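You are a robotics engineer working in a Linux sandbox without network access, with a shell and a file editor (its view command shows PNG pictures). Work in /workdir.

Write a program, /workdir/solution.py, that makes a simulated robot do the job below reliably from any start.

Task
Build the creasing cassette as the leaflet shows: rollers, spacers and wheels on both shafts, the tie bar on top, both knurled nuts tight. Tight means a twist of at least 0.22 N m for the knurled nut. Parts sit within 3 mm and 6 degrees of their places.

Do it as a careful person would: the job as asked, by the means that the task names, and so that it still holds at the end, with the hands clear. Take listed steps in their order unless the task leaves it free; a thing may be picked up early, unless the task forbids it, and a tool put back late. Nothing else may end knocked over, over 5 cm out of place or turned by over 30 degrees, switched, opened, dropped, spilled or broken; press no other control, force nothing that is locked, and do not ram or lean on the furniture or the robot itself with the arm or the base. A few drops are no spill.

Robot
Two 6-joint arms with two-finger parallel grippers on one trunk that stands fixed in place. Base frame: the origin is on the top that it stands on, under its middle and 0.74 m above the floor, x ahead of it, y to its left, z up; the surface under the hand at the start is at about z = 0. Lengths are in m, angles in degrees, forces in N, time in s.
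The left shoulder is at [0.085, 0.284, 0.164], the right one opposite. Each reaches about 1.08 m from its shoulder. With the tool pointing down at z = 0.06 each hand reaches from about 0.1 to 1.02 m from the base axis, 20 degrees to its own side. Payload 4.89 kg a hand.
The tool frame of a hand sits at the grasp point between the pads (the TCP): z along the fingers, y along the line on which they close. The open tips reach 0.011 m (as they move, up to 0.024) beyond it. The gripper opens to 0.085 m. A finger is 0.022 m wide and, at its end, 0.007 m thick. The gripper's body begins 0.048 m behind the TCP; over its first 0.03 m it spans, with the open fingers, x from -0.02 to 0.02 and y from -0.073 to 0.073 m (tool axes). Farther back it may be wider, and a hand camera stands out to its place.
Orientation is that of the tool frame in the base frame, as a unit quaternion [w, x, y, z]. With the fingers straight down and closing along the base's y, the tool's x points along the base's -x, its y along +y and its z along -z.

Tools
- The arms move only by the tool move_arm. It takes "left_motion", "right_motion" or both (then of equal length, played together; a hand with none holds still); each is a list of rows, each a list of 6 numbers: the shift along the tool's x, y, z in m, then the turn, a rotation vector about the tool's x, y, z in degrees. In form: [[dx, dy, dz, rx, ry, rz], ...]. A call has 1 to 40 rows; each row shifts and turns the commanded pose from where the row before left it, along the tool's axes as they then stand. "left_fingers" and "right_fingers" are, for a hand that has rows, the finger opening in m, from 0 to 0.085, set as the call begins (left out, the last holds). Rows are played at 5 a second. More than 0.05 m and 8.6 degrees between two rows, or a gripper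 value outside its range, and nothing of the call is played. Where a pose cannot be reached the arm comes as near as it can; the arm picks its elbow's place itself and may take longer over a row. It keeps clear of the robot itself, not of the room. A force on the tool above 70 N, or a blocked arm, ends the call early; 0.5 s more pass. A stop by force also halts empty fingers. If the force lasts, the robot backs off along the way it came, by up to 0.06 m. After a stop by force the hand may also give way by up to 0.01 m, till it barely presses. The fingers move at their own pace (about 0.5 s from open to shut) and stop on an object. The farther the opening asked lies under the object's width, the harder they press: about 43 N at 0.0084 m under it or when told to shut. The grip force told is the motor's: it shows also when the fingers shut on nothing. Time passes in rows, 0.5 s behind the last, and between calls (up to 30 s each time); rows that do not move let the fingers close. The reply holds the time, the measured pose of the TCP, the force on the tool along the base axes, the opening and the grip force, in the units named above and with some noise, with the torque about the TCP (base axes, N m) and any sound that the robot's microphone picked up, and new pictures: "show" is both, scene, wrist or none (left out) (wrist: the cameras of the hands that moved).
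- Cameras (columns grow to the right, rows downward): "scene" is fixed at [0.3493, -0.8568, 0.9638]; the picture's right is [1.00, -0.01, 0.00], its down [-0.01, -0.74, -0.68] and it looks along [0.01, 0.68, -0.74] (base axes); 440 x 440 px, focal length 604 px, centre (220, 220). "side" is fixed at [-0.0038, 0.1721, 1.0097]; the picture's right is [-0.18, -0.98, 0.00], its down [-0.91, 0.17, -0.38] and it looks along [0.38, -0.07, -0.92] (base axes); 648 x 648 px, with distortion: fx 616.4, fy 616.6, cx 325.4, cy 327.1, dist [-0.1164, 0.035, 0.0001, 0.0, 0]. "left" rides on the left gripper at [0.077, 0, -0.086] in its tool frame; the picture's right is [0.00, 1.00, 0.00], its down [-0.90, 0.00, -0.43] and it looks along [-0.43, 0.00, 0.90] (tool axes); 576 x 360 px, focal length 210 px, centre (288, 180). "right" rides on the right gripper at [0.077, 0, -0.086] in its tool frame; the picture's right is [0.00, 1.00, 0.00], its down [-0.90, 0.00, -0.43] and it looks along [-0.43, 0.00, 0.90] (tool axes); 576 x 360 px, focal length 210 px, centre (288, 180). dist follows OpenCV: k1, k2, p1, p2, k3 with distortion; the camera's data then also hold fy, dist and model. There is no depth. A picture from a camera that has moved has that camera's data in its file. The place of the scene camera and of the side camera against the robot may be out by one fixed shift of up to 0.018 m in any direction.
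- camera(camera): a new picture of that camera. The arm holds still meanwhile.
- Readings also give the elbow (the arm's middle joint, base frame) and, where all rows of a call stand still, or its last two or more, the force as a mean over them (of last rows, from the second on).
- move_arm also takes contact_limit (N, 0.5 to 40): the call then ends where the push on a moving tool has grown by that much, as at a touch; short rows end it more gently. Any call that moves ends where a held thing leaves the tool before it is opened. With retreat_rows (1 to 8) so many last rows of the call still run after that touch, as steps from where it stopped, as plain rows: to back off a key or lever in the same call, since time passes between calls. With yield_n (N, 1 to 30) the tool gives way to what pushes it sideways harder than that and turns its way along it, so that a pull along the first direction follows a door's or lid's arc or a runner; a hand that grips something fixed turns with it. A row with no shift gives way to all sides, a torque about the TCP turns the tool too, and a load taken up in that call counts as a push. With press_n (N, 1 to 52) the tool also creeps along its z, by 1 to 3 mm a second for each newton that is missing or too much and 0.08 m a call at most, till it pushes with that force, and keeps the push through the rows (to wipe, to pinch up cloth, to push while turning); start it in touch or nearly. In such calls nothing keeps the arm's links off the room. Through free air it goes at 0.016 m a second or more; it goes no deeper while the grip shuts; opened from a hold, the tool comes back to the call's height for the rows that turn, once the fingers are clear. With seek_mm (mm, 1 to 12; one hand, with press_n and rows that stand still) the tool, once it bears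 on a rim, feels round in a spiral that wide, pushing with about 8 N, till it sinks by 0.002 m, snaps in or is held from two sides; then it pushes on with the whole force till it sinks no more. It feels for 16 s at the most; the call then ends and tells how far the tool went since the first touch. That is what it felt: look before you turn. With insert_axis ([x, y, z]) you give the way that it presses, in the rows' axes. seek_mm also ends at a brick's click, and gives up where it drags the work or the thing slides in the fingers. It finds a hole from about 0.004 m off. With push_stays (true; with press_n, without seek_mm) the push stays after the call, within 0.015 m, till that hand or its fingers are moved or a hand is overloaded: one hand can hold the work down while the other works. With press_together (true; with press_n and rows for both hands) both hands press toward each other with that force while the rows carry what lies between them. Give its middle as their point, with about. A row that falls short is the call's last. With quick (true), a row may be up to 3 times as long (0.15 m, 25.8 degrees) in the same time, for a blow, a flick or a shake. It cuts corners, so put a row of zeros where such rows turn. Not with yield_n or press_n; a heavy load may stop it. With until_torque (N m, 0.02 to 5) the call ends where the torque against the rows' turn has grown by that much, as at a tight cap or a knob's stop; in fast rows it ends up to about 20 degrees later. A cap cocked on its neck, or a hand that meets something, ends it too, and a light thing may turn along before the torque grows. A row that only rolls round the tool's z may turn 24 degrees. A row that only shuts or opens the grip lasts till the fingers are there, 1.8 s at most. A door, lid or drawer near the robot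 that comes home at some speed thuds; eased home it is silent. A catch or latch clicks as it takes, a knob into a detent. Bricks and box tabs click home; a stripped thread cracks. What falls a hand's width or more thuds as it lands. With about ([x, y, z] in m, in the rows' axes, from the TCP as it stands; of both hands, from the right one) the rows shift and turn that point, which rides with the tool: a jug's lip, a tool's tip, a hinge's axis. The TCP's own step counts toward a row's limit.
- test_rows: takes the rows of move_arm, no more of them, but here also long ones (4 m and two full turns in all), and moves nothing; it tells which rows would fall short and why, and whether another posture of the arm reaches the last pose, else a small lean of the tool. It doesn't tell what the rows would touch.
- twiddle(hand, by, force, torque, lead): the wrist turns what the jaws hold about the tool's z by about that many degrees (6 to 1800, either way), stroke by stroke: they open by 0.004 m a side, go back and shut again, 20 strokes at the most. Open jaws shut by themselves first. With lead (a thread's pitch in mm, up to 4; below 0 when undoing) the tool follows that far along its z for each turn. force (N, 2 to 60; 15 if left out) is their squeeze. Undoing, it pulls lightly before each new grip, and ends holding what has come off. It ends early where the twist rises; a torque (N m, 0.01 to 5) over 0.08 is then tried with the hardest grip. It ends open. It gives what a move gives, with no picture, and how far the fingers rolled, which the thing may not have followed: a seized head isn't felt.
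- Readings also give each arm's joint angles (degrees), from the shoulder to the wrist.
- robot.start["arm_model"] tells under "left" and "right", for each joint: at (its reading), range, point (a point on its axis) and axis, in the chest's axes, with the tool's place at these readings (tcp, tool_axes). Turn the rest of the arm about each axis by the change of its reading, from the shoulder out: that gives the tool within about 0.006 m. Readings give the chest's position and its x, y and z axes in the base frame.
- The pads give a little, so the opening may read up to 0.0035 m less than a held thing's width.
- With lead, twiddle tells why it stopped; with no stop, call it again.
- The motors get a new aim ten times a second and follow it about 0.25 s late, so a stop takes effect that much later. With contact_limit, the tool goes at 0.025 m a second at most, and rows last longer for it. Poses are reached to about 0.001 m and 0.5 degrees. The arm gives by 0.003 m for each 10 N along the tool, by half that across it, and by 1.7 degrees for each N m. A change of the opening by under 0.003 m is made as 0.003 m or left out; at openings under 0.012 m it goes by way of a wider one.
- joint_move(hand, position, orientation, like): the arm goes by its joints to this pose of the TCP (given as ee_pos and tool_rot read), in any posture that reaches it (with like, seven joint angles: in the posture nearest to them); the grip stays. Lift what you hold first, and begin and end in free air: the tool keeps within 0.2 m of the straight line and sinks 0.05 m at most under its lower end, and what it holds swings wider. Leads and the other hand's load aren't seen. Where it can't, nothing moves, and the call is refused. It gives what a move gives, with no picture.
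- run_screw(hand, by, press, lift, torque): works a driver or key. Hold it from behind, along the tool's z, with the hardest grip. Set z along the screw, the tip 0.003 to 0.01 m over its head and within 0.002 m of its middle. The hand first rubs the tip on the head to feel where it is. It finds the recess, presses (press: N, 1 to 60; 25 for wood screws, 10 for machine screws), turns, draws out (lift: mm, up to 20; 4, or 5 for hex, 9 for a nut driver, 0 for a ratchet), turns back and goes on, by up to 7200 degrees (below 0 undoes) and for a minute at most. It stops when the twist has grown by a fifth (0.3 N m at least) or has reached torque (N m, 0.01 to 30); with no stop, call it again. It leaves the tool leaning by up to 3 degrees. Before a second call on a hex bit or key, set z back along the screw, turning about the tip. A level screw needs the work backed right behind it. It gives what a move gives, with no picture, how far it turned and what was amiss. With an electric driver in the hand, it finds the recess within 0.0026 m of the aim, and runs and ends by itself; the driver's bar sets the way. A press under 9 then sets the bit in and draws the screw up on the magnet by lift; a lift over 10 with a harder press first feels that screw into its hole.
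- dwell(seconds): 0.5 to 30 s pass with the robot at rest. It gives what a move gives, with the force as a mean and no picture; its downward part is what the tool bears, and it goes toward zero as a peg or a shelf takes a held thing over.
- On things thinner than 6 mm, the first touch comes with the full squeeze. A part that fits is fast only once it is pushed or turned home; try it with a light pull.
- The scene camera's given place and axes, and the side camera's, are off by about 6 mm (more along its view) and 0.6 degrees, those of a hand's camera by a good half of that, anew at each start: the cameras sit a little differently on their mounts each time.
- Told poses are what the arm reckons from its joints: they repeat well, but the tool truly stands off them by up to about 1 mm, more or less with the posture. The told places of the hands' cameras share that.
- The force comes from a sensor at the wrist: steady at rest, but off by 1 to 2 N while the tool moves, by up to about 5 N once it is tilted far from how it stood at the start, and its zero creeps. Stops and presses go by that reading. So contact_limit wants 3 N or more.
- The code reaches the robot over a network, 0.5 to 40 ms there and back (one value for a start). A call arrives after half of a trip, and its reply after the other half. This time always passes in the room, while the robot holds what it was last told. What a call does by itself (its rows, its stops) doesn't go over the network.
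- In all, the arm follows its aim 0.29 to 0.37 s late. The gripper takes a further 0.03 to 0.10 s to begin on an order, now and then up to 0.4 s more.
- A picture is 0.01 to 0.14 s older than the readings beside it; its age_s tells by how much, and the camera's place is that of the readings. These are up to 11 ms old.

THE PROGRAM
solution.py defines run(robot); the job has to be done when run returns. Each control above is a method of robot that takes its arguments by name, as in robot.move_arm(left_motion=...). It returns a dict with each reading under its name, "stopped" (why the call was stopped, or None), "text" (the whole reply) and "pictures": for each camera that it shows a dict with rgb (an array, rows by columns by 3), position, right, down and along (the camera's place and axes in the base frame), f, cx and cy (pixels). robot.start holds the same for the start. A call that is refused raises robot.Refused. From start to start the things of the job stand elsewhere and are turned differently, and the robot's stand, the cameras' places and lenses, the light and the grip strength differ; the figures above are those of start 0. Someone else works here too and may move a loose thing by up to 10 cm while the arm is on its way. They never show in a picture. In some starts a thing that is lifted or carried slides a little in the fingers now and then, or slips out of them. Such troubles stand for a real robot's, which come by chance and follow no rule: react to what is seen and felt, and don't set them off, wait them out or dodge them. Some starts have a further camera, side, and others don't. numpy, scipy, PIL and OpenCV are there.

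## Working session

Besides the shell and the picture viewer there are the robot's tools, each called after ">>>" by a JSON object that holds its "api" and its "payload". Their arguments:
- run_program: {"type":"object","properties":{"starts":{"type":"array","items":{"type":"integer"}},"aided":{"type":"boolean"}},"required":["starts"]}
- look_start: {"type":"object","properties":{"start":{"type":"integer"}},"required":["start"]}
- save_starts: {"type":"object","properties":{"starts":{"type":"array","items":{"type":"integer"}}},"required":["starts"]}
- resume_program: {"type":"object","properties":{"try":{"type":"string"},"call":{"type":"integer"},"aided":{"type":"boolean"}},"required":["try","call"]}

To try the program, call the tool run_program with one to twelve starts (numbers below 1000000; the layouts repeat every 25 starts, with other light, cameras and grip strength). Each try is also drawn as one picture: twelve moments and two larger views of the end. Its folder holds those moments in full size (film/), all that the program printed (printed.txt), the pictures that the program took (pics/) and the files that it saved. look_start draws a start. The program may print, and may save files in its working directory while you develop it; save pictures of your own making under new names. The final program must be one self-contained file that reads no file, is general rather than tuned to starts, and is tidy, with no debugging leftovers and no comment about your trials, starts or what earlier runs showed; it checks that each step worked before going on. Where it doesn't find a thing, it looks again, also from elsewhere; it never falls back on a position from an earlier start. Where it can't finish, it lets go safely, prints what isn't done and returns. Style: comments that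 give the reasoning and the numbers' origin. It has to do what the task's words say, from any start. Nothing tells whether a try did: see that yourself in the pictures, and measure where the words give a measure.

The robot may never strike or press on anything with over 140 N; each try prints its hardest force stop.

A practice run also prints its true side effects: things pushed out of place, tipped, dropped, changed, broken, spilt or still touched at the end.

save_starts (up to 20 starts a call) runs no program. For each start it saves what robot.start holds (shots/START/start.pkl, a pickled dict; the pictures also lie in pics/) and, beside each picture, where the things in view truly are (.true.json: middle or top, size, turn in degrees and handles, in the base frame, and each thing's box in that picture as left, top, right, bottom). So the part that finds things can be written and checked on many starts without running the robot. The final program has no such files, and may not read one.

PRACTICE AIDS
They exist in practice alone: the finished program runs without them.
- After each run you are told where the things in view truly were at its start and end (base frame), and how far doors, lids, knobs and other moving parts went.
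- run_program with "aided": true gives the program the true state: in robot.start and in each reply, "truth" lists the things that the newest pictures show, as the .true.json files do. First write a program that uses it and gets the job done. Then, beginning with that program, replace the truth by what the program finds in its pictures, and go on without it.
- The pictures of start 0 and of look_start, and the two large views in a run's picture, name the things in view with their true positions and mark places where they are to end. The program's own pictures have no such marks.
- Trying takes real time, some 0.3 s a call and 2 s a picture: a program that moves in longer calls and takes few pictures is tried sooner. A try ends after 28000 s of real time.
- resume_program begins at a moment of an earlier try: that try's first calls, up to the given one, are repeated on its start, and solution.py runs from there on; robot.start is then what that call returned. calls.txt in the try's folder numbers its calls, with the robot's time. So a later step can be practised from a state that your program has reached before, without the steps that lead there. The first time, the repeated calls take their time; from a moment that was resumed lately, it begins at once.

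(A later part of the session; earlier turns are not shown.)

```bash
cd /workdir; cat w/src/c_bench.py w/src/d_arm.py
```

```text
def calibrate(views):
    """The error of a camera's mount, from parts that it saw from several poses.

    The mount and the parts' places are fitted together, so that all sightings of
    one part meet at its known height. Only the mount's stated scatter is assumed.
    """
    scatter = np.repeat([0.0035, np.radians(0.35)], 3)
    mount = np.zeros(6)
    for _ in range(2):  # the second round finds the edges with the right scale
        marks, sightings = [], []
        for view in views:
            view.mount(mount)
            for kind, place, share in view.detect():
                if share < 0.7:
                    continue
                top = place.carry(kind.height * UP)
                same = [n for n, (other, spot) in enumerate(marks)
                        if other is kind and np.linalg.norm(spot - top) < 0.025]
                if not same:
                    marks.append((kind, top))
                sightings.append((view, same[0] if same else len(marks) - 1, view.project(top)))

        def misses(x):
            for view in views:
                view.mount(x[:6])
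            tops = [top + (*shift, 0) for (_, top), shift in zip(marks, x[6:].reshape(-1, 2))]
            pixels = [view.project(np.array(tops[n])) - pixel for view, n, pixel in sightings]
            return np.concatenate([np.ravel(pixels) / 0.4, x[:6] / scatter])

        mount = least_squares(misses, np.r_[mount, np.zeros(2 * len(marks))],
                              loss="soft_l1", x_scale=0.001).x[:6]
    for view in views:
        view.mount(mount)
    return mount


def find_plate(views):
    """The plate's rough place, with its x toward the robot's left, or None."""
    fits = [(view, *view.locate(PLATE, guess, 0.010))
            for view in views for guess in view.oblong_guesses(PLATE)]
    # Size and colour say most here: from afar the shafts hide much of the outline.
    fits = [(share, place) for view, place, share in fits
            if share > 0.25 and view.stands_alone(PLATE, place)]
    if not fits:
        return None
    place = max(fits, key=lambda item: item[0])[1]
    return lying_at(place.origin, place.yaw % 180)


def patches_of_colour(kind, views, spots):
    """Of these spots in space those that show the part's colour in several views and
    hardly ever the bench or the plate, grouped into patches."""
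    votes, against = np.zeros((2, len(spots)))
    for view in views:
        uv = view.project(spots)
        seen = view.above_fingers(uv)
        column, row = uv[seen].T.astype(int)
        # The window is wider than a bore, through which the ground shows.
        own, ground = (cv2.blur(mask, (17, 17))[row, column] for mask in
                       (view.mask(kind.colour), view.mask("bench") + view.mask("green")))
        votes[seen] += own > 0.3
        against[seen] += ground > 0.75
    spots = spots[(votes >= 2) & (votes > 3 * against)]
    if not len(spots):
        return []
    cells = tuple(np.rint((spots - spots.min(0)) / (2 * CELL)).astype(int).T)
    filled = np.zeros([index.max() + 1 for index in cells], bool)
    filled[cells] = True
    labels, count = ndimage.label(filled)
    patches = [spots[labels[cells] == n] for n in range(1, count + 1)]
    return [patch for patch in patches if len(patch) > 10]


def poses_in(kind, patch, views):
    """Fit a part in any pose into a patch of spots, as (share that fits, place)."""
    middle = patch.mean(0)
    views = [view for view in views if view.above_fingers(view.project(middle))]
    views = sorted(views, key=lambda view: np.linalg.norm(view.camera.origin - middle))[:4]
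    if len(views) < 2:
        return []
    if kind.box:  # the patch is as oblong as the part
        x, y = np.linalg.eigh(np.cov(patch[:, :2].T))[1][:, 1]
        turns = product(np.degrees(np.arctan2(y, x)) + (-5, 0, 5), range(-24, 25, 12), (-25, 0, 25))
    else:
        turns = [(0, 0, 0), *product(range(0, 360, 30), (18, 36, 60), [0]),
                 *product(range(0, 180, 20), [90], [0])]
    starts = []
    for turn in turns:
        axes = Rotation.from_euler("ZYX", turn, degrees=True).as_matrix()
        place = Place(middle - kind.height / 2 * axes[:, 2], axes)
        score = 0
        for view in views:
            points, tangents = contour(kind, place, view)
            score = score + view.contrast(place.carry(points[::2]), tangents[::2] @ axes.T,
                                          patch - middle, step=1.3)
        starts += [(score[n], Place(place.origin + patch[n] - middle, axes))
                   for n in np.argsort(-score)[:2]]
    poses = []
    for _, place in sorted(starts, key=lambda start: -start[0])[:12]:
        for _ in range(2):  # the contour changes with the pose
            place, shares = fit(place, range(6 if kind.box else 5),
                                [(view, *contour(kind, place, view)) for view in views])
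        best = views[np.argmax(shares)]
        if (best.camera.origin - place.origin) @ place.axes[:, 2] < 0:  # both faces are alike
            place = place.moved(np.array([0, 0, kind.height, 0, np.pi, 0]))
        if kind.box or best.has_colours(kind, place):
            poses.append((np.mean(sorted(shares)[-3:]), place))
    return poses


@dataclass(eq=False)
class Part:
    """A part whose place is known."""
    kind: Kind
    place: Place
    evidence: float = 1.0  # grows with each good fit; labels and glints stay near zero

    @property
    def sure(self):
        return self.evidence > 0.3

    @property
    def centre(self):
        return self.place.carry(self.kind.height / 2 * UP)

    @property
    def astray(self):
        """Whether it lies in any other way than flat on the bench."""
        return (self.centre[2] > self.kind.height / 2 + 0.003
                or abs(self.place.axes[2, 2]) < np.cos(np.radians(8)))

    def distances(self):
        """How far each cell of the map is from the part's outline."""
        local = (GRID - self.centre) @ turn_z(self.place.yaw)
        if self.kind.box:
            beyond = np.abs(local[..., :2]) - np.array(self.kind.box) / 2
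            return np.linalg.norm(np.maximum(beyond, 0), axis=2)
        return np.hypot(local[..., 0], local[..., 1]) - self.kind.width / 2


class Bench:
    """What the pictures have shown so far: bare bench, loose parts and the cassette."""

    def __init__(self):
        self.bare = np.zeros(GRID.shape[:2], bool)
        self.parts = []
        self.built = []  # the plate, then all that has been put on it

    def has_all(self, kind):
        """Whether every part of this kind is accounted for."""
        return sum(part.kind is kind and part.sure for part in self.parts + self.built) >= KIT[kind]

    def forget(self, part):
        self.parts = [other for other in self.parts if other is not part]

    def update(self, view):
        """Take in a picture. Gives the loose parts that it shows."""
        # The opening drops thin lines where two colours mix to that of the bench.
        self.bare |= ndimage.binary_opening(view.bare(GRID), np.ones((3, 3)))
        seen = []
        for part in self.parts:  # known parts go by their shape, which glare doesn't spoil
            place, share = view.locate(part.kind, part.place, 0.004)
            face = circle(0, 0.4 * part.kind.width, part.kind.height)[0]
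            if share > CLEAR:
                part.place, part.evidence = place, part.evidence + share - FOUND
                seen.append(part)
            elif view.bare(part.place.carry(face)).mean() > 0.6:
                self.forget(part)
        for kind, place, share in view.detect():
            near = [part for part in self.parts
                    if np.linalg.norm((part.place.origin - place.origin)[:2]) < 0.02]
            if any(part in seen or (part.sure and share < CLEAR) for part in near):
                continue
            self.parts = [part for part in self.parts if part not in near]
            evidence = sum(part.evidence for part in near if part.kind is kind)
            self.parts.append(Part(kind, place, evidence + share - FOUND))
            if share > CLEAR:
                seen.append(self.parts[-1])
        return seen

    def add_stray(self, kind, views):
        """Look in these views for a part that isn't on the map. It may have fallen, and
        lie on its side or on something else. Gives whether one was found."""
        tops, height = self.tops(), self.heights()
        known = (tops > 0) | (height < UNKNOWN_Z)
        reach = int(max([kind.width, *kind.box]) / CELL)
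        ceiling = ndimage.maximum_filter(height * known, reach) + kind.width / 2 + 0.004
        spots = np.vstack([(GRID + z * UP)[::2, ::2][(known & (tops + 0.003 < z)
                                                      & (z < ceiling))[::2, ::2]]
                           for z in np.arange(0.005, TIP_Z + 0.02, 2 * CELL)])
        poses = [pose for patch in patches_of_colour(kind, views, spots)
                 for pose in poses_in(kind, patch, views)]
        for share, place in sorted(poses, key=lambda pose: -pose[0]):
            part = Part(kind, place)
            if share > FOUND and np.linalg.norm(spots - part.centre, axis=1).min() < 0.004:
                if not part.astray:
                    part.place = lying_at(part.centre, place.yaw)
                self.parts.append(part)
                return True
        return False

    def tops(self, without=None):
        """How high the known parts stand on each cell."""
        return np.max([(part.distances() < CELL / 2) * (part.centre[2] + part.kind.height / 2)
                       for part in self.parts + self.built if part.sure and part is not without],
                      axis=0)

    def heights(self, without=None):
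        """A cautious height map of the bench, if need be without one part."""
        # Whatever isn't known is taken to be as high as a jar, and to rise away
        # from the robot as steeply as the leaflet leans: 0.265 over 0.19.
        rows = np.arange(len(self.bare))[:, None]
        behind = (rows - np.maximum.accumulate(rows * self.bare, axis=0)) * CELL
        height = np.where(self.bare, 0, np.maximum(1.4 * behind, UNKNOWN_Z))
        for part in (*self.parts, self.built[0]):  # the strips that a part hid from the camera
            if part.sure or part is without:
                hidden = ~self.bare & (part.distances() < part.kind.height + 0.012)
                height[hidden] = part.kind.height
        if without:
            height[without.distances() < 0.012] = 0
        tops = self.tops(without)
        height = np.where(tops > 0, tops, height)
        for x, _ in PLATE.circles:  # the shafts, with 0.01 to spare
            height[np.linalg.norm(GRID - self.built[0].place.carry([x, 0, 0]), axis=2) < 0.018] = TIP_Z
        return height

    def room(self, without=None):
        """A function that tells how far sideways a set of points is from everything."""
        height = self.heights(without)
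        levels = np.r_[np.arange(0.0005, 0.05, 0.002), np.arange(0.05, 0.3, 0.01)]
        gaps = CELL * np.array([cv2.distanceTransform((height < level).astype(np.uint8),
                                                      cv2.DIST_L2, 5) for level in levels])

        def clearance(points):
            cells = np.rint((points[:, :2] - GRID[0, 0, :2]) / CELL).astype(int)
            index = np.column_stack([np.searchsorted(levels, points[:, 2] - 0.001) - 1, cells])
            return gaps[tuple(np.clip(index, 0, np.array(gaps.shape) - 1).T)].min()
        return clearance


# ---------------------------------------------------------------- moving

# The links, from arm_model: the wrist's centre lies back along the tool from the
# TCP, one link ahead of the forearm's end and one link to the side of it.
WRIST, WRIST_AHEAD, WRIST_ASIDE, FOREARM, UPPER_ARM = 0.242, 0.1, 0.134, 0.392, 0.425
# The wrist's centre has to stay this far from the arm's own foot, else the arm
# folds into itself.
WRIST_RANGE = (0.25, 0.82)
CRUISE_Z = 0.22  # a held part clears the studs, and the hand's body the leaflet
# Walls stand at the bench's far and left edges (x = 0.75, y = 0.69). The joints'
# housings are 0.07 thick, so their centres stay within these limits.
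JOINT_LIMITS = (0.66, 0.595)
CRUISE_DISTANCE = 0.33  # with the raised wrist any nearer, the elbow swings far back
STILL = [[0.0] * 6]


class Setback(Exception):
    """A step went wrong in a way that a new attempt may mend."""


class Unfinished(Exception):
    """The job can't be carried on."""


def tool_at(point, yaw, tilt=0.0):
    lean = Rotation.from_euler("y", tilt, degrees=True).as_matrix()
    return Place(np.array(point, float), turn_z(yaw) @ np.diag([-1.0, 1.0, -1.0]) @ lean)


def raised(place, height):
    return Place(place.origin + height * UP, place.axes)


def wrapped(degrees):
    return (degrees + 180) % 360 - 180


def tip_reach(gap):
    """How far the fingertips reach beyond the TCP: they swing out as they close."""
    return float(np.interp(gap, (0, 0.03, 0.053, 0.07, 0.085),
                           (0.0237, 0.0235, 0.020, 0.016, 0.011)))


def hand_points(gap):
    """Points that fill the hand with some room to spare, in the tool's frame."""
    tip, pad = tip_reach(gap), gap / 2
    fingers = ((0.011, pad, tip), (0.011, pad + 0.007, tip), (0.011, pad + 0.013, tip - 0.014),
               (0.015, pad + 0.025, tip - 0.034))
    body = ((0.02, 0.073, -0.042), (0.045, 0.073, -0.075), (0.05, 0.066, -0.11),
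            (0.06, 0.06, -0.15), (0.08, 0.08, -0.19), (0.08, 0.08, -WRIST))
    return np.array([
        *((i * x, j * y, z) for x, y, z in fingers for i in (-1, 0, 1) for j in (-1, 1)),
        *((i * x, j * y, z) for x, y, z in body
          for i in np.linspace(-1, 1, 5) for j in np.linspace(-1, 1, 7)),
        *product((0.06, 0.08, 0.10), np.linspace(-0.045, 0.045, 5), (-0.064, -0.105))])  # camera


def rows_through(places, split=True):
    """The rows of move_arm from the first place through the others."""
    rows = []
    for a, b in zip(places, places[1:]):
        shift = a.axes.T @ (b.origin - a.origin)
        turn = Rotation.from_matrix(a.axes.T @ b.axes).as_rotvec(degrees=True)
        count = int(max(np.linalg.norm(shift) / 0.048, np.linalg.norm(turn) / 8.4)) * split + 1
        for n in range(count):
            back = Rotation.from_rotvec(-turn * n / count, degrees=True)
            rows.append([*back.apply(shift / count).tolist(), *(turn / count).tolist()])
    return rows


class Arm:
    """One arm with its gripper and its camera."""

    def __init__(self, robot, hand):
        self.robot, self.hand, self.reply = robot, hand, robot.start
        self.inward = 1 if hand == "right" else -1  # the sense of turning toward the middle
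        self.shoulder = (np.array(robot.start["chest position"])
                         + robot.start["arm_model"][hand]["point"][0]
                         @ np.array(robot.start["chest axes"]))
        self.foot = self.shoulder[:2]
        self.mount = np.zeros(6)
        self.plate = None  # the plate's place as this arm's own camera sees it

    @property
    def tool(self):
        w, *xyz = self.reply[f"{self.hand}_tool_rot"]
        return Place(np.array(self.reply[f"{self.hand}_ee_pos"]),
                     Rotation.from_quat([*xyz, w]).as_matrix())

    @property
    def gap(self):
        return self.reply[f"{self.hand}_finger_gap"]

    @property
    def twist(self):
        """The twist with which the hand turns something clockwise, seen from above."""
        return self.reply[f"{self.hand}_wrist_torque"][2]

    def view(self):
        return View(self.robot.camera(camera=self.hand)["pictures"][self.hand], self.mount)

    def stance(self, tool):
        """A tool's place as bearing and distance of the wrist from the foot,
        height of the TCP, yaw against that bearing, and tilt."""
        x, y = tool.carry([0, 0, -WRIST])[:2] - self.foot
        bearing = np.degrees(np.arctan2(y, x))
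        tilt = np.degrees(np.arctan2(tool.axes[2, 0], -tool.axes[2, 2]))
        return np.array([bearing, np.hypot(x, y), tool.origin[2], wrapped(tool.yaw - bearing), tilt])

    def tool_for(self, bearing, distance, z, twist, tilt):
        """The inverse of stance."""
        wrist = self.foot + turn_z(bearing)[:2, 0] * distance
        axes = tool_at((0, 0, 0), bearing + twist, tilt).axes
        return Place(np.array([*wrist + WRIST * axes[:2, 2], z]), axes)

    def suits(self, tool):
        """Whether the arm can hold the tool there with its joints clear of the walls."""
        bearing, distance, _, twist, _ = self.stance(tool)
        if not WRIST_RANGE[0] < distance < WRIST_RANGE[1] or abs(twist) > 150:
            return False
        plane = turn_z(bearing - self.inward * np.degrees(np.arcsin(WRIST_ASIDE / distance)))
        wrist, link = tool.carry([0, 0, -WRIST]), np.cross(tool.axes[:, 2], plane[:, 1])
        x, _, z = (wrist - WRIST_AHEAD * link / np.linalg.norm(link) - self.shoulder) @ plane
        span = np.hypot(x, z)
        cosine = (UPPER_ARM ** 2 + span ** 2 - FOREARM ** 2) / (2 * UPPER_ARM * span)
        elbow = UPPER_ARM * np.cos(np.arctan2(z, x) + np.arccos(min(cosine, 1)))
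        joints = np.array([wrist[:2], *(self.foot + np.outer((x, elbow), plane[:2, 0]))])
        return bool(np.all(joints < JOINT_LIMITS))

    def aloft(self, tool):
        """The stance in which the hand cruises over this place."""
        return np.maximum(self.stance(tool), (-np.inf, CRUISE_DISTANCE, CRUISE_Z, -np.inf, -np.inf))

    def way_up(self, tool):
        """Straight up until clear of the neighbours, then on to cruising height."""
        lift = np.clip(CRUISE_Z - tool.origin[2], 0, 0.04)
        return [raised(tool, lift), self.tool_for(*self.aloft(tool))]

    def route(self, start, goal):
        """Up, round the foot at cruising height, and down. Going round keeps the
        wrist away from the foot and the last joint within its range."""
        a, b = self.aloft(start), self.aloft(goal)
        return [*self.way_up(start),
                *(self.tool_for(*a + n / 6 * (b - a)) for n in range(1, 7)), goal]

    def can_visit(self, goal, *further):
        """Whether the arm can travel to the goal, and from there through further places."""
        if not all(map(self.suits, (self.tool_for(*self.aloft(goal)), goal, *further))):
            return False
        rows = rows_through([self.tool, *self.route(self.tool, goal), *further], split=False)
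        try:
            reply = self.robot.test_rows(**{f"{self.hand}_motion": rows})
        except self.robot.Refused:
            return False
        return reply["text"].startswith("every row is in reach")

    def play(self, rows, fingers=None, **options):
        """Play rows; gives why the call was stopped, if it was."""
        if fingers is not None:
            options[f"{self.hand}_fingers"] = float(fingers)
        for n in range(0, len(rows), 40):
            self.reply = self.robot.move_arm(**{f"{self.hand}_motion": rows[n:n + 40]}, **options)
            if self.reply["stopped"]:
                return self.reply["stopped"]
        return None

    def move(self, *places, fingers=None, **options):
        """Go straight through these places, and make sure of the last."""
        for _ in range(3):
            stopped = self.play(rows_through([self.tool, *places]) + STILL, fingers, **options)
            if stopped:
                raise Setback(stopped)
            places = places[-1:]
            if np.linalg.norm(self.tool.origin - places[0].origin) < 0.0015:
                return
        if np.linalg.norm(self.tool.origin - places[0].origin) > 0.003:
            raise Setback(f"the {self.hand} arm fell short")

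    def travel(self, goal, fingers=None):
        self.move(*self.route(self.tool, goal), fingers=fingers)

    def rise(self):
        self.move(*self.way_up(self.tool))

    def set_fingers(self, gap):
        self.play(STILL * 3, gap)

    def twiddle(self, **arguments):
        self.reply = self.robot.twiddle(hand=self.hand, **{k: float(v) for k, v in arguments.items()})

    def park(self):
        """Wait high up over the arm's own side, out of the other arm's way."""
        goal = tool_at((*self.foot + (0.36, -0.06 * self.inward), 0.42), 0)
        if np.linalg.norm(self.tool.origin - goal.origin) > 0.01:
            self.travel(goal)
```

```bash
cd /workdir; cat w/src/e_job.py
```

```text
# ---------------------------------------------------------------- the job

# Where each arm looks from, as (bearing toward the middle, distance of the TCP
# from its foot, tilt). Leaning back, the camera sees the bench next to the foot.
SURVEY = ((15, 0.50, 5), (-15, 0.30, 28), (25, 0.28, 28), (65, 0.32, 25), (50, 0.55, 5))
SEARCH = ((40, 0.45, 15), (-5, 0.52, 10), (80, 0.30, 30), (5, 0.22, 35), (50, 0.20, 35))
SURVEY_Z = 0.24
# Views of one spot from all sides, as (the TCP's offset ahead and aside, tilt).
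AROUND = ((-0.02, 0, 0), (0.06, -0.15, 10), (0.13, -0.09, 35), (0.18, 0, 35),
          (0.13, 0.09, 35), (0.06, 0.15, 10))
TILTS = (-25, -15, 0, 15, 25, 35, 45, 55)
LOOK_UP = 0.06    # the last look at a part is from this far above the grip
SQUEEZE = 0.010   # asking this much under a part's width gives the full grip
SPARE = 0.016     # the jaws open this much wider than a part
TOUCH = 8.0       # well above the force sensor's error in motion
ATTEMPTS = 10


def nearest_tilt(tilt):
    """The tilt next to this one at which the hand and its camera clear the bench."""
    return float(np.clip(tilt, -15, 55))


@dataclass
class Grasp:
    """One way to pick up a part. Next to an arm's foot only a leaning hand gets
    there, and the tie bar may have to be taken near an end or askew."""
    arm: Arm
    part: Part
    turn: float   # the tool's yaw against the part's
    tilt: float
    along: float  # from the part's middle, along its x

    @property
    def skew(self):
        """How far the closing jaws will turn the part about the vertical."""
        return wrapped(2 * self.turn) / 2 if self.part.kind.box else 0.0

    @property
    def lean(self):
        """How far the part leans along with the hand's tilt, and toward a jaw."""
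        x, y, z = self.part.place.axes[:, 2] @ turn_z(self.part.place.yaw + self.turn)
        return np.degrees([np.arctan2(x, z), np.arcsin(min(abs(y), 1))])

    @property
    def level_at(self):
        """The tilt of the hand at which the held part is level, either face up."""
        return (self.tilt - self.lean[0] + 70) % 180 - 70

    @property
    def plain(self):
        """Whether the part can go on the shafts as it is held."""
        return not (self.tilt or self.along or self.skew or self.part.astray)

    @property
    def opening(self):
        kind, skew = self.part.kind, np.radians(abs(self.skew))
        return (kind.width / np.cos(skew) + 0.022 * np.tan(skew)
                + kind.height * np.sin(np.radians(self.lean[1])) + SPARE)

    @property
    def point(self):
        return self.part.centre + self.along * self.part.place.axes[:, 0]

    @property
    def tool(self):
        """The pads, 0.012 back from their ends, straddle the point, with their
        lowest corners just clear of the part's underside."""
        kind, tilt = self.part.kind, np.radians(abs(self.tilt))
        height = kind.foot - kind.height / 2 + 0.012 * np.cos(tilt) + 0.011 * np.sin(tilt)
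        pads = tool_at(self.point + height * UP, self.part.place.yaw + self.turn, self.tilt)
        return Place(pads.carry([0, 0, 0.012 - tip_reach(kind.width)]), pads.axes)

    @property
    def lookout(self):
        """Drawn back and up to where the camera sees the part ahead of the fingers."""
        tool = self.tool
        back = tool.carry([0, 0, -LOOK_UP])
        return Place(np.array([*back[:2], tool.origin[2] + LOOK_UP]), tool.axes)

    def clearance(self, room):
        points, tool = hand_points(self.opening), self.tool
        return room(np.vstack([place.carry(points)
                               for place in (tool, raised(tool, 0.035), self.lookout)]))

    def hold(self):
        """The jaws centre the part on their line and turn it square to the tool."""
        tool, kind = self.arm.tool, self.part.kind
        centre = self.point + turn_z(self.skew) @ (self.part.centre - self.point)
        axes = tool_at(UP, 0, self.level_at).axes.T
        origin = (centre - tool.origin) @ tool.axes * (1, 0, 1) - kind.height / 2 * axes[:, 2]
        return Hold(kind, Place(origin, axes), self.level_at)


@dataclass
class Hold:
    """A part in the fingers."""
    kind: Kind
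    seat: Place      # its place in the tool's frame
    level_at: float  # the tilt of the hand at which it is level

    def place(self, tool):
        return Place(tool.carry(self.seat.origin), tool.axes @ self.seat.axes)

    def tool_for(self, point, yaw):
        """Where the tool has to be for the part's underside to be at this point."""
        axes = tool_at(point, yaw, nearest_tilt(self.level_at)).axes
        return Place(np.array(point) - axes @ self.seat.origin, axes)


class Job:
    def __init__(self, robot):
        self.robot = robot
        self.arms = [Arm(robot, "right"), Arm(robot, "left")]
        self.arm = self.arms[0]  # the one at work
        self.bench = Bench()
        self.hold = None
        self.failed = []      # grasps that went wrong
        self.lost_at = None   # where a part last went missing

    def call_in(self, arm):
        """Let this arm work: the other one makes room."""
        for other in self.arms:
            if other is not arm:
                other.park()
        self.arm = arm

    def over_plate(self, offset, z, turn=0.0):
        """A point over the plate, and the yaw for working there: the jaws close across
        the plate, so that no finger comes between the two stacks, and the camera is
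        on the arm's own side."""
        plate = self.arm.plate
        return plate.carry([offset, 0, z]), plate.yaw - 90 + 90 * self.arm.inward + turn

    # ------------------------------------------------------------ looking round

    @staticmethod
    def sweep(arm, table):
        return [tool_at((*arm.foot + turn_z(arm.inward * bearing)[:2, 0] * distance, SURVEY_Z),
                        arm.inward * bearing, tilt) for bearing, distance, tilt in table]

    def around(self, arm, spot):
        x, y = spot[:2] - arm.foot
        frame, room = lying_at(spot, np.degrees(np.arctan2(y, x)), CRUISE_Z), self.bench.room()
        places = [tool_at(frame.carry([ahead, aside, 0]), frame.yaw, tilt)
                  for ahead, aside, tilt in AROUND]
        return [place for place in places if room(place.carry(hand_points(0.085))) > 0.01]

    def views_from(self, arm, places):
        self.call_in(arm)
        views = []
        for place in places:
            if arm.can_visit(place):
                arm.travel(place, fingers=0.085)
                views.append(arm.view())
        return views

    def survey(self):
        """Look over the bench and the plate with both hands, calibrate, and map."""
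        views = {arm: [] for arm in self.arms}
        for table in (SURVEY, SEARCH):
            for arm in self.arms:
                views[arm] += self.views_from(arm, self.sweep(arm, table))
                arm.mount = calibrate(views[arm])
            rough = find_plate(sum(views.values(), []))
            if rough:
                break
        else:
            raise Unfinished("the base plate is nowhere in sight")
        for arm in reversed(self.arms):
            self.call_in(arm)
            arm.plate = rough
            # Opposite yaws over one spot tell a shift of the camera from one of the plate.
            turns = ((-170, 0.19, 0), (-90, 0.19, 0), (0, 0.24, 10), (0, 0.19, 0))
            close = self.views_from(arm, [tool_at(*self.over_plate(0, z, arm.inward * turn), tilt)
                                          for turn, z, tilt in turns])
            views[arm] += close
            arm.mount = calibrate(views[arm])
            fits = [view.locate(PLATE, rough, 0.02) for view in close]
            fits = [(*place.origin[:2], place.yaw) for place, share in fits if share > 0.45]
            if not fits:
                raise Setback(f"the {arm.hand} camera can't make out the plate")
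            x, y, yaw = np.median(fits, axis=0)
            arm.plate = lying_at((x, y), yaw)
        self.bench.built = [Part(PLATE, self.arm.plate)]
        for view in sum(views.values(), []):
            self.bench.update(view)

    def search(self, kind, success):
        """Look for parts of this kind until success() holds, and give its value: first
        round the spot where one went missing, then over the whole bench."""
        rounds = [(arm, self.sweep(arm, table)) for table in (SURVEY, SEARCH) for arm in self.arms]
        if self.lost_at is not None:
            arms = sorted(self.arms, key=lambda arm: arm is not self.arm)
            rounds = [(arm, self.around(arm, self.lost_at)) for arm in arms] + rounds
            self.lost_at = None
        views = []
        for arm, places in rounds:
            if result := success():
                return result
            fresh = self.views_from(arm, places)
            views += fresh
            if self.bench.has_all(kind) or not self.bench.add_stray(kind, views):
                for view in fresh:
                    self.bench.update(view)
        return success()

    def miss(self, part, words):
        """Strike a part off the map. Gives the setback, after which it is searched for."""
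        self.bench.forget(part)
        self.lost_at = part.centre
        return Setback(f"the {part.kind.name} {words}")

    # ------------------------------------------------------------ taking a part

    def grasps(self, part):
        """The ways to take this part that leave room for the hand, each with its cost."""
        room = self.bench.room(without=part)
        ways = (product(np.add.outer((0, 180), (0, 20, -20, 40, -40)).flat, (0, 0.03, -0.03))
                if part.kind.box else product(range(-180, 180, 15), [0]))
        for arm, (turn, along), tilt in product(self.arms, ways, TILTS):
            grasp = Grasp(arm, part, turn, tilt, along)
            # The jaws square a part up, and one set down aslant falls flat, within limits.
            aslant = abs(grasp.level_at - nearest_tilt(grasp.level_at))
            sideways = grasp.lean[1] * (not part.kind.box)
            if aslant > 36 or sideways > 12 or not arm.suits(grasp.tool):
                continue
            clearance = grasp.clearance(room)
            if clearance < 0.003:
                continue
            _, distance, _, twist, _ = arm.stance(grasp.tool)
            failures = sum(other.arm is arm and other.tilt == tilt
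                           and np.linalg.norm(other.point - grasp.point) < 0.02
                           and abs(wrapped(other.tool.yaw - grasp.tool.yaw)) < 40
                           for other in self.failed)
            # In rough order of weight: a doubtful part, a part that is in the way (a gain),
            # a way that has failed, having to set the part down again, tight room, a long
            # reach, a turned wrist.
            yield (10 * (not part.sure) - 8 * part.astray + 4 * failures + 2 * (not grasp.plain)
                   + abs(tilt) / 30 + (aslant + sideways + abs(grasp.skew)) / 20 + 20 * abs(along)
                   + 200 * max(0.018 - clearance, 0) + 3 * abs(distance - 0.4)
                   + abs(twist) / 200), grasp

    def plan(self, kind):
        """The most comfortable grasp of any part of this kind that an arm can make."""
        options = [option for part in self.bench.parts if part.kind is kind and part.evidence > 0.15
                   for option in self.grasps(part)]
        tried = Counter()
        for _, grasp in sorted(options, key=lambda option: option[0]):
            arm = grasp.arm
            other_foot = next(other.foot for other in self.arms if other is not arm)
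            tried[arm, grasp.part, grasp.tilt] += 1
            if (tried[arm, grasp.part, grasp.tilt] > 15  # no use to ask about every yaw
                    or np.linalg.norm(grasp.point[:2] - other_foot) < WRIST_RANGE[0]):
                continue
            self.call_in(arm)
            if arm.can_visit(grasp.lookout, raised(grasp.tool, 0.035), grasp.tool,
                             *arm.route(grasp.tool, tool_at(*self.over_plate(0, CRUISE_Z)))):
                return grasp
        return None

    def take(self, kind):
        """Pick up a part of this kind; gives the grasp."""
        grasp = self.search(kind, lambda: self.plan(kind))
        if not grasp:
            raise Unfinished(f"no {kind.name} can be found within reach")
        arm, part = grasp.arm, grasp.part
        self.failed.append(grasp)  # until it has worked
        arm.travel(grasp.lookout, fingers=grasp.opening)
        # Somebody may have moved the part meanwhile. One that lies aslant may not
        # show its face from here: it is enough that its spot isn't bare.
        seen = self.bench.update(arm.view())
        if part not in (self.bench.parts if part.astray else seen):
            self.failed.pop()
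            raise self.miss(part, "isn't where it was")
        if grasp.clearance(self.bench.room(without=part)) < 0.002:
            raise Setback(f"there is no room for the fingers beside the {kind.name}")
        arm.move(raised(grasp.tool, 0.035))
        try:
            arm.move(grasp.tool, contact_limit=TOUCH)
        except Setback:
            raise self.miss(part, "or something else was in the fingers' way") from None
        arm.set_fingers(kind.width - SQUEEZE)
        if not self.grips(kind, 0.008 if part.astray else 0.002):
            arm.set_fingers(grasp.opening)
            raise self.miss(part, "wasn't caught by the jaws")
        self.failed.pop()
        self.bench.forget(part)
        self.hold = grasp.hold()
        return grasp

    def grips(self, kind, over=0.002):
        """The pads give by up to 0.0035, so a held part reads that much narrower."""
        return -0.005 < self.arm.gap - kind.width < over

    def inspect(self):
        """Measure in a picture how the part sits in the fingers."""
        hold, view, tool = self.hold, self.arm.view(), self.arm.tool
        if not self.grips(hold.kind):
            raise Setback(f"the {hold.kind.name} isn't held as it should be")
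        expected = hold.place(tool)
        place, share = view.locate(hold.kind, expected, 0.003)
        if share < 0.65 or np.linalg.norm(place.origin - expected.origin) > 0.002:
            # It has slid between the pads, or turned about their line. Its depth then
            # has to come from its size in the picture, which is less exact.
            line = np.arange(-0.015, 0.0151, 0.0005)
            shifts = np.stack(np.meshgrid(line, [0.0], line), -1).reshape(-1, 3)
            place, share = view.fit(hold.kind, view.best_shift(hold.kind, expected, shifts),
                                    (0, 1, 2, 4))
            if share < FOUND or place.axes[2, 2] < np.cos(np.radians(4)):
                raise Setback(f"the {hold.kind.name} has tipped in the fingers")
        hold.seat.origin = (place.origin - tool.origin) @ tool.axes * (1, 0, 1)

    def set_down(self):
        """Put the held part on a free spot where the hand can take it upright."""
        hold, arm, room = self.hold, self.arm, self.bench.room()
        hand = hand_points(hold.kind.width + SPARE)
        body = np.vstack([circle(0, 0.6 * hold.kind.width, 0)[0], [[0, 0, 0]],
                          outline(hold.kind)[0] * (1.15, 1.15, 0)])
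        options = []
        for bearing, distance in product(range(-10, 75, 3), np.arange(0.29, 0.52, 0.015)):
            spot = lying_at(arm.foot + turn_z(arm.inward * bearing)[:2, 0] * distance,
                            arm.inward * bearing)
            tool = hold.tool_for(spot.origin, spot.yaw)
            clearance = room(np.vstack([spot.carry(body), tool.carry(hand)]))
            away = np.linalg.norm(spot.origin[:2] - arm.tool.origin[:2])
            if clearance > 0.004 and arm.suits(tool):
                options.append((away - 20 * min(clearance, 0.03), spot, tool))
        for _, spot, tool in sorted(options, key=lambda option: option[0])[:30]:
            if arm.can_visit(raised(tool, 0.045), tool):
                break
        else:
            raise Unfinished(f"there is no free spot for the {hold.kind.name}")
        arm.travel(raised(tool, 0.045))
        arm.play(rows_through([arm.tool, raised(tool, -0.001)]) + STILL, contact_limit=TOUCH)
        self.let_go()
        self.bench.parts.append(Part(hold.kind, spot))
        arm.rise()

    def let_go(self):
        self.arm.set_fingers(self.hold.kind.width + SPARE)
        self.hold = None

    # ------------------------------------------------------------ building

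    def add(self, kind, offset, z):
        """Put a part in its place: at this offset along the plate, at this height."""
        self.search(kind, lambda: self.bench.has_all(kind))
        goal = Part(kind, self.bench.built[0].place.moved(np.array([offset, 0, z, 0, 0, 0])))
        fallen = [part for part in self.bench.parts
                  if part.kind is kind and np.linalg.norm(part.centre - goal.centre) < 0.004]
        if fallen:  # it slipped out right over its shaft
            self.bench.forget(fallen[0])
        else:
            while not self.take(kind).plain:
                self.set_down()
            self.arm.travel(self.hold.tool_for(*self.over_plate(offset, TIP_Z + 0.035)))
            self.inspect()
            self.arm.move(self.hold.tool_for(*self.over_plate(offset, TIP_Z + 0.005)))
            {BAR: self.lay_on, NUT: self.screw_on}.get(kind, self.thread_on)(offset)
            if not self.sits(kind, offset, z):
                raise self.miss(goal, "can't be seen in its place")
        self.bench.built.append(goal)

    def feel_on(self, width_mm):
        """Press down lightly and feel round for the hole. Gives the part's height."""
        self.arm.play(STILL * 3, press_n=TOUCH, seek_mm=width_mm)
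        if not self.grips(self.hold.kind):
            raise Setback(f"the {self.hold.kind.name} has left the fingers")
        return self.hold.place(self.arm.tool).origin[2]

    def thread_on(self, offset):
        """Thread a roller, spacer or wheel on the shaft under it."""
        # The bore clears the stud by 0.004 all round, but the shaft by only a few tenths.
        self.arm.move(self.hold.tool_for(*self.over_plate(offset, SHOULDER_Z + 0.003)),
                      contact_limit=TOUCH)
        if self.feel_on(4) > SHOULDER_Z - 0.012:
            raise Setback(f"the {self.hold.kind.name} didn't go on the shaft")
        # The hand can go no deeper than its palm on the stud: the part slides the rest.
        self.let_go()

    def lay_on(self, _):
        """Lay the tie bar over both studs."""
        if abs(self.feel_on(4) - SHOULDER_Z) > 0.004:
            raise Setback("the tie bar didn't go down over the studs")
        self.let_go()

    def screw_on(self, offset):
        """Start a nut on its stud and run it down until it bears on the tie bar."""
        arm, z = self.arm, self.feel_on(3)
        if z > TIP_Z - 0.003:
            raise Setback("the nut didn't go on the stud")
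        hold, self.hold = self.hold, None
        for _ in range(6):
            # One turn more than the thread seems to have left, with the hand following.
            arm.twiddle(by=min(360 * ((z - NUT_Z) / PITCH + 1), 1800), lead=1000 * PITCH,
                        torque=SEATED)
            z = max(z - PITCH * arm.reply["fingers rolled"] / 360, NUT_Z)
            if arm.gap < NUT.width:
                self.lost_at = arm.tool.origin
                raise Setback("the nut has come off the stud")
            if arm.reply["stopped"] and z < NUT_Z + 0.004:
                return
            # The hand follows the thread only roughly: set it back at the nut's height.
            arm.move(raised(arm.tool, z + NUT.foot + tip_reach(NUT.width) - arm.tool.origin[2]))
        arm.twiddle(by=-1800, lead=-1000 * PITCH)
        self.hold = hold
        raise Setback("the nut doesn't run down")

    def sits(self, kind, offset, z):
        """Draw the open hand up, and see that the part is at this height and no higher."""
        arm = self.arm
        arm.move(raised(arm.tool, max(0.19, z + 0.075) - arm.tool.origin[2]), fingers=0.085)
        view = arm.view()
        self.bench.update(view)
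        shares = []
        for height in (z, *np.arange(z + 0.012, SHOULDER_Z, 0.004)):
            expected = arm.plate.moved(np.array([offset, 0, height, 0, 0, 0]))
            place, share = view.locate(kind, expected, 0.001)
            shares.append(share * (np.linalg.norm(place.origin - expected.origin) < 0.003
                                   and (kind is BAR or view.has_colours(kind, place))))
        # The shaft hides some of the outline, so less of it fits than on the bench.
        return shares[0] > max(0.45, max(shares) - 0.05)

    def tighten(self, offset):
        """Twist a nut with the full grip until the wrist has felt it tight three times.

        A stroke passes one whole flat of the knurl (30 degrees), and is brisk, since
        the pads creep and hold less in a slow one."""
        arm = self.arm
        grip = tool_at(*self.over_plate(offset, NUT_Z + NUT.foot + tip_reach(NUT.width), 20))
        arm.travel(raised(grip, 0.025), fingers=NUT.width + SPARE)
        tight = 0
        for _ in range(12):
            arm.move(grip, contact_limit=TOUCH)
            zero = arm.twist
            arm.set_fingers(0)
            if not self.grips(NUT):
                break
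            stopped = arm.play([[0, 0, 0, 0, 0, 8.0]] * 5, until_torque=AMPLE)
            tight += "torque grew" in (stopped or "") or arm.twist - zero > TIGHT
            arm.set_fingers(NUT.width + SPARE)
            if tight == 3:
                return arm.rise()
        arm.set_fingers(NUT.width + SPARE)
        raise Setback("the nut doesn't come tight")

    # ------------------------------------------------------------ the whole

    def recover(self):
        """Get back to empty hands, high up, after a setback."""
        if self.hold and self.arm.gap > self.hold.kind.width - SQUEEZE + 0.002:
            self.set_down()
        elif self.hold:
            self.lost_at, self.hold = self.arm.tool.origin, None
        self.arm.rise()

    def attempt(self, step, *arguments):
        for n in range(ATTEMPTS):
            try:
                if n:
                    self.recover()
                return step(*arguments)
            except (Setback, self.robot.Refused) as setback:
                print(f"Trying again: {setback}")
        raise Unfinished("a step failed again and again")

    def steps(self):
        """The leaflet's steps, as (words, method, arguments)."""
        steps, z = [("survey of the bench", self.survey, ())], COLLAR_Z
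        for layer in LAYERS:
            steps += [(f"{kind.name} on the {side} shaft", self.add, (kind, offset, z))
                      for kind, (side, offset) in zip(layer, SIDES.items())]
            z += layer[0].height
        return [*steps, ("tie bar on top", self.add, (BAR, 0, SHOULDER_Z)),
                *((f"{side} nut on", self.add, (NUT, x, NUT_Z)) for side, x in SIDES.items()),
                *((f"{side} nut tight", self.tighten, (x,)) for side, x in SIDES.items())]

    def clear_hands(self):
        """Put down what is still held, and draw both hands back."""
        self.recover()
        for arm in self.arms:
            arm.park()


def run(robot):
    job = Job(robot)
    steps = job.steps()
    try:
        while steps:
            words, step, arguments = steps[0]
            job.attempt(step, *arguments)
            print(f"Done: {words}")
            steps.pop(0)
    except Unfinished as reason:
        print(f"Stopped, as {reason}. Not done: " + ", ".join(words for words, *_ in steps))
    try:
        job.attempt(job.clear_hands)
    except Unfinished as reason:
        print(f"The hands aren't clear, as {reason}.")
```

```bash
cd /workdir; cat w/dbg.py w/dev.py w/inject.py w/common.py w/show.py w/build.sh w/ed.py; ls runs | tail; ls runs/025_start7; nproc
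```

```text
import sys,time,dataclasses
from common import *
exec(open('src/a_head.py').read()+open('src/b_vision.py').read()+open('src/c_bench.py').read()+open('src/d_arm.py').read()+open('src/e_job.py').read())
np.set_printoptions(precision=4,suppress=True,linewidth=200)
def load(run):
    L=pickle.load(open(glob.glob(f'/workdir/runs/{run}*')[0]+'/log.pkl','rb')); return L
def view(L,i): return View(L[i][2],L[i][3]['mount'])
def draw(v,items,k=3,crop=None):
    im=cv2.resize(v.picture['rgb'],None,fx=k,fy=k,interpolation=cv2.INTER_CUBIC).copy()
    for kind,place in items:
        for u in v.project(place.carry(outline(kind)[0])): cv2.circle(im,tuple(np.rint((u+.5)*k-.5).astype(int).tolist()),1,(255,0,255),-1)
    if crop: x,y,w,h=[c*k for c in crop]; im=im[y:y+h,x:x+w]
    return im


# ================= DEV ONLY
import pickle as _pk, traceback as _tb, time as _tm
np.set_printoptions(precision=4, suppress=True, linewidth=200)
_LOG = []; _STRAYS = []
class _Spy:
    def __init__(s, r): s._r = r; s.n = 0; s.out = open('trace.txt', 'w'); s.tag = ''
    def say(s, *a): print(*a, file=s.out, flush=True)
    def __getattr__(s, name):
        f = getattr(s._r, name)
        if name in ('start', 'Refused'): return f
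        def g(**k):
            s.n += 1
            who = [x.name for x in _tb.extract_stack()[:-1] if x.name not in ('g', 'play', 'w', '<module>', 'run', '_run', 'attempt', '_run_code', '_run_module_as_main', '<lambda>')][-4:]
            r = f(**k)
            if name == 'camera':
                c = k['camera']; _LOG.append(('/'.join(who[-2:]), c, r['pictures'][c], {'mount': _JOB.arms[c == 'left'].mount, 'tool': (_JOB.arms[c == 'left'].tool.origin, _JOB.arms[c == 'left'].tool.axes), 'truth': r.get('truth')}))
                s.say(s.n, 'PIC', len(_LOG) - 1, c, '/'.join(who))
            elif name == 'test_rows':
                if not r['text'].startswith('every'): s.say(s.n, 'TEST', list(k)[0], r['text'][28:130].replace('\n', ' '))
            else:
                h = k.get('hand') or ('left' if 'left_motion' in k else 'right')
                o = {a: (len(b) if 'motion' in a else round(b, 4) if isinstance(b, float) else b) for a, b in k.items()}
                extra = [l for l in r['text'].split('\n') if 'sound' in l or 'rolled' in l or 'heard' in l or 'microph' in l]
                s.say(s.n, '/'.join(who), list(o.values()), 't', r['clock'], r[h + '_ee_pos'], 'F', r[h + '_wrist_force'], 'T', r[h + '_wrist_torque'][2], 'gap', r[h + '_finger_gap'], r[h + '_grip_force'], (r['stopped'] or '').split('; the commanded')[0], extra or '')
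            return r
        return g
def _wrap(cls, name, show):
    f = getattr(cls, name)
    def w(self, *a, **k):
        r = f(self, *a, **k); _SPY.say('   >>', name, show(self, r, *a)); return r
    setattr(cls, name, w)
def _pp(p): return f'{p.kind.name} {p.centre} lean {np.degrees(np.arccos(min(1, abs(p.place.axes[2, 2])))):.0f}'
_wrap(Job, 'survey', lambda j, r: '\n'.join([f'{a.hand} mount {a.mount} plate {a.plate.origin} {a.plate.yaw:.2f}' for a in j.arms] + [f'      {p.kind.name} {p.place.origin} {p.evidence:.2f}' for p in j.bench.parts]))
_wrap(Job, 'plan', lambda j, g, k: g and f'{g.arm.hand} {_pp(g.part)} turn {g.turn:.0f} tilt {g.tilt} level_at {g.level_at:.0f} along {g.along} clear {g.clearance(j.bench.room(g.part)):.4f}')
_wrap(Job, 'take', lambda j, g, k: f'seat {j.hold.seat.origin}')
_wrap(Job, 'inspect', lambda j, r: f'seat {j.hold.seat.origin}')
_wrap(Job, 'feel_on', lambda j, r, *a: f'{j.arm.hand} {j.hold.kind.name} on plate {(j.hold.place(j.arm.tool).origin - j.arm.plate.origin) @ j.arm.plate.axes}')
_as = Bench.add_stray
def _add_stray(b, kind, views):
    pk = lambda ps: [(p.kind.name, p.place.origin, p.place.axes, p.evidence) for p in ps]
    rec = dict(kind=kind.name, bare=np.packbits(b.bare), parts=pk(b.parts), built=pk(b.built), views=[next(i for i, l in enumerate(_LOG) if l[2] is v.picture) for v in views])
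    t = _tm.time(); r = _as(b, kind, views); _STRAYS.append(rec)
    _SPY.say('   >> add_stray', len(_STRAYS) - 1, kind.name, len(views), 'views', f'{_tm.time() - t:.0f}s', r and _pp(b.parts[-1])); return r
Bench.add_stray = _add_stray
_init = Job.__init__
def _i(self, robot):
    global _JOB
    _JOB = self; _init(self, robot)
Job.__init__ = _i
_print = print
def print(*a, **k):
    _print(*a, **k) if ('file' in k or not str(a[0]).startswith(('Done', 'Trying'))) else None
    if 'file' not in k: _SPY.say('##', *a)
_run = run
def run(robot):
    global _SPY
    _SPY = _Spy(robot); t0 = _tm.time()
    try: _run(_SPY)
    finally:
        _pk.dump(_LOG, open('log.pkl', 'wb')); _pk.dump(_STRAYS, open('strays.pkl', 'wb'))
        try: _pk.dump({'bare': _JOB.bench.bare, 'h': _JOB.bench.heights()}, open('map.pkl', 'wb'))
        except Exception: pass
        _print('calls', _SPY.n, 'pics', len(_LOG), 'real', round(_tm.time() - t0))

# ---- injected drops: the first carry of each step lets go over a chosen spot
_RNG = None; _DROPPED = set()
_insp = Job.take
def _take(j, kind):
    global _RNG
    g = _insp(j, kind)
    _RNG = _RNG or np.random.default_rng(int(abs(j.robot.start['right_ee_pos'][0]) * 1e4) + SEED)
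    step = len(j.bench.built)
    if g.plain and step not in _DROPPED:
        _DROPPED.add(step)
        if _RNG.random() < RATE:
            arm = j.arm; mode = _RNG.choice(MODES)
            for _ in range(30):
                if mode == 'part' and j.bench.parts:
                    p = j.bench.parts[_RNG.integers(len(j.bench.parts))]; xy = p.centre[:2] + _RNG.normal(0, 0.015, 2)
                elif mode == 'shaft': xy = arm.plate.carry([list(SIDES.values())[(step - 1 - (step > 13)) % 2] * (kind is not BAR), 0, 0])[:2] + _RNG.normal(0, 0.0015, 2)
                elif mode == 'plate': xy = arm.plate.carry([*_RNG.uniform(-1, 1, 2) * (0.09, 0.06), 0])[:2]
                else: xy = arm.foot + turn_z(arm.inward * _RNG.uniform(0, 60))[:2, 0] * _RNG.uniform(0.3, 0.42)
                d = xy - arm.foot
                t = tool_at((*xy, 0.19 if mode == 'shaft' else 0.22), j.over_plate(0, 0)[1] if mode == 'shaft' else np.degrees(np.arctan2(d[1], d[0])), _RNG.uniform(20, 55) if mode == 'free' else 0)
                if np.linalg.norm(d) > 0.27 and arm.can_visit(t): break
            else: return g
            arm.travel(t); arm.set_fingers(kind.width + 0.012); arm.set_fingers(kind.width - SQUEEZE)
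            _SPY.say('   >> INJECT', mode, kind.name, xy)
            raise Setback('injected drop')
    return g
Job.take = _take
import pickle, json, numpy as np, cv2, glob, os
def truth(s):
    things={}
    for c in ['side','scene','left','right']:
        f=f'/workdir/shots/{s}/pics/000_{c}.true.json'
        if not os.path.exists(f): continue
        for x in json.load(open(f))['things']: things[(x['name'],tuple(x['centre']))]=x
    return list(things.values())
def start(s): return pickle.load(open(f'/workdir/shots/{s}/start.pkl','rb'))
def proj(c,P):
    d=np.asarray(P,float)-np.asarray(c['position'])
    z=d@np.asarray(c['along']); x=d@np.asarray(c['right'])/z; y=d@np.asarray(c['down'])/z
    if 'dist' in c:
        k1,k2,p1,p2,k3=c['dist']; r2=x*x+y*y; g=1+k1*r2+k2*r2*r2+k3*r2**3
        x,y=x*g+2*p1*x*y+p2*(r2+2*x*x), y*g+p1*(r2+2*y*y)+2*p2*x*y
    return np.stack([c['cx']+c['f']*x, c['cy']+c.get('fy',c['f'])*y],-1)
def zoom(img,x0,y0,w,h,k=6,grid=10):
    z=cv2.resize(img[y0:y0+h,x0:x0+w],None,fx=k,fy=k,interpolation=cv2.INTER_CUBIC).copy()
    if grid:
        for x in range((x0//grid+1)*grid,x0+w,grid):
            X=int((x-x0)*k); cv2.line(z,(X,0),(X,8),(0,255,255)); 
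            if x%(2*grid)==0: cv2.putText(z,str(x),(X-12,20),0,.4,(0,255,255))
        for y in range((y0//grid+1)*grid,y0+h,grid):
            Y=int((y-y0)*k); cv2.line(z,(0,Y),(8,Y),(0,255,255)); cv2.putText(z,str(y),(10,Y+4),0,.4,(0,255,255))
    return z
def save(n,im): cv2.imwrite(f'/workdir/w/{n}.png',np.ascontiguousarray(im[...,::-1]))
def tile(ims,cols):
    h=max(i.shape[0] for i in ims); w=max(i.shape[1] for i in ims)
    ims=[np.pad(i,((0,h-i.shape[0]),(0,w-i.shape[1]),(0,0))) for i in ims]
    while len(ims)%cols: ims.append(ims[0]*0)
    return np.vstack([np.hstack(ims[i:i+cols]) for i in range(0,len(ims),cols)])
import sys
from common import *
run=sorted(glob.glob('/workdir/runs/*'))[-1] if sys.argv[1]=='-' else '/workdir/runs/'+sys.argv[1]
L=pickle.load(open(run+'/log.pkl','rb'))
idx=eval(sys.argv[2]) if len(sys.argv)>2 else range(len(L))
k=float(sys.argv[3]) if len(sys.argv)>3 else 1
cols=int(sys.argv[4]) if len(sys.argv)>4 else 3
ims=[]
for i in idx:
    im=cv2.resize(L[i][2]['rgb'],None,fx=k,fy=k,interpolation=cv2.INTER_CUBIC if k>1 else cv2.INTER_AREA).copy()
    cv2.putText(im,f'{i} {L[i][0]}',(5,20),0,.6,(0,255,255),2); ims.append(im)
save('v',tile(ims,cols))
#!/bin/sh
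# build.sh [dev] ["python settings for injected drops"]
cd /workdir/w
cat src/a_head.py src/b_vision.py src/c_bench.py src/d_arm.py src/e_job.py > ../solution.py
[ "$1" = dev ] && cat dev.py >> ../solution.py
[ -n "$2" ] && { echo "$2" >> ../solution.py; cat inject.py >> ../solution.py; }
python3 -c "import ast;ast.parse(open('/workdir/solution.py').read())" && wc -l ../solution.py
def sub(f,*pairs):
    s=open('/workdir/w/src/'+f).read()
    for a,b in zip(pairs[::2],pairs[1::2]):
        assert s.count(a)==1,(s.count(a),a)
        s=s.replace(a,b)
    open('/workdir/w/src/'+f,'w').write(s)
021_start9
022_start9
023_start9
024_start9
025_start11
025_start12
025_start13
025_start3
025_start4
025_start7
calls.txt
film
film.png
log.pkl
map.pkl
pics
printed.txt
solution.py
strays.pkl
trace.txt
2
```

```bash
cd /workdir; for s in 4 12; do echo == $s; cat runs/025_start$s/printed.txt | cut -c1-200 | head -70; done
```

```text
== 4
Stopped, as no short spacer can be found within reach. Not done: short spacer on the right shaft, grooved creasing wheel on the left shaft, ribbed creasing wheel on the right shaft, rubber pull roller
calls 424 pics 92 real 715
== 12
Stopped, as no rubber pull roller can be found within reach. Not done: rubber pull roller on the right shaft, tie bar on top, left nut on, right nut on, left nut tight, right nut tight
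calls 717 pics 172 real 1388
```

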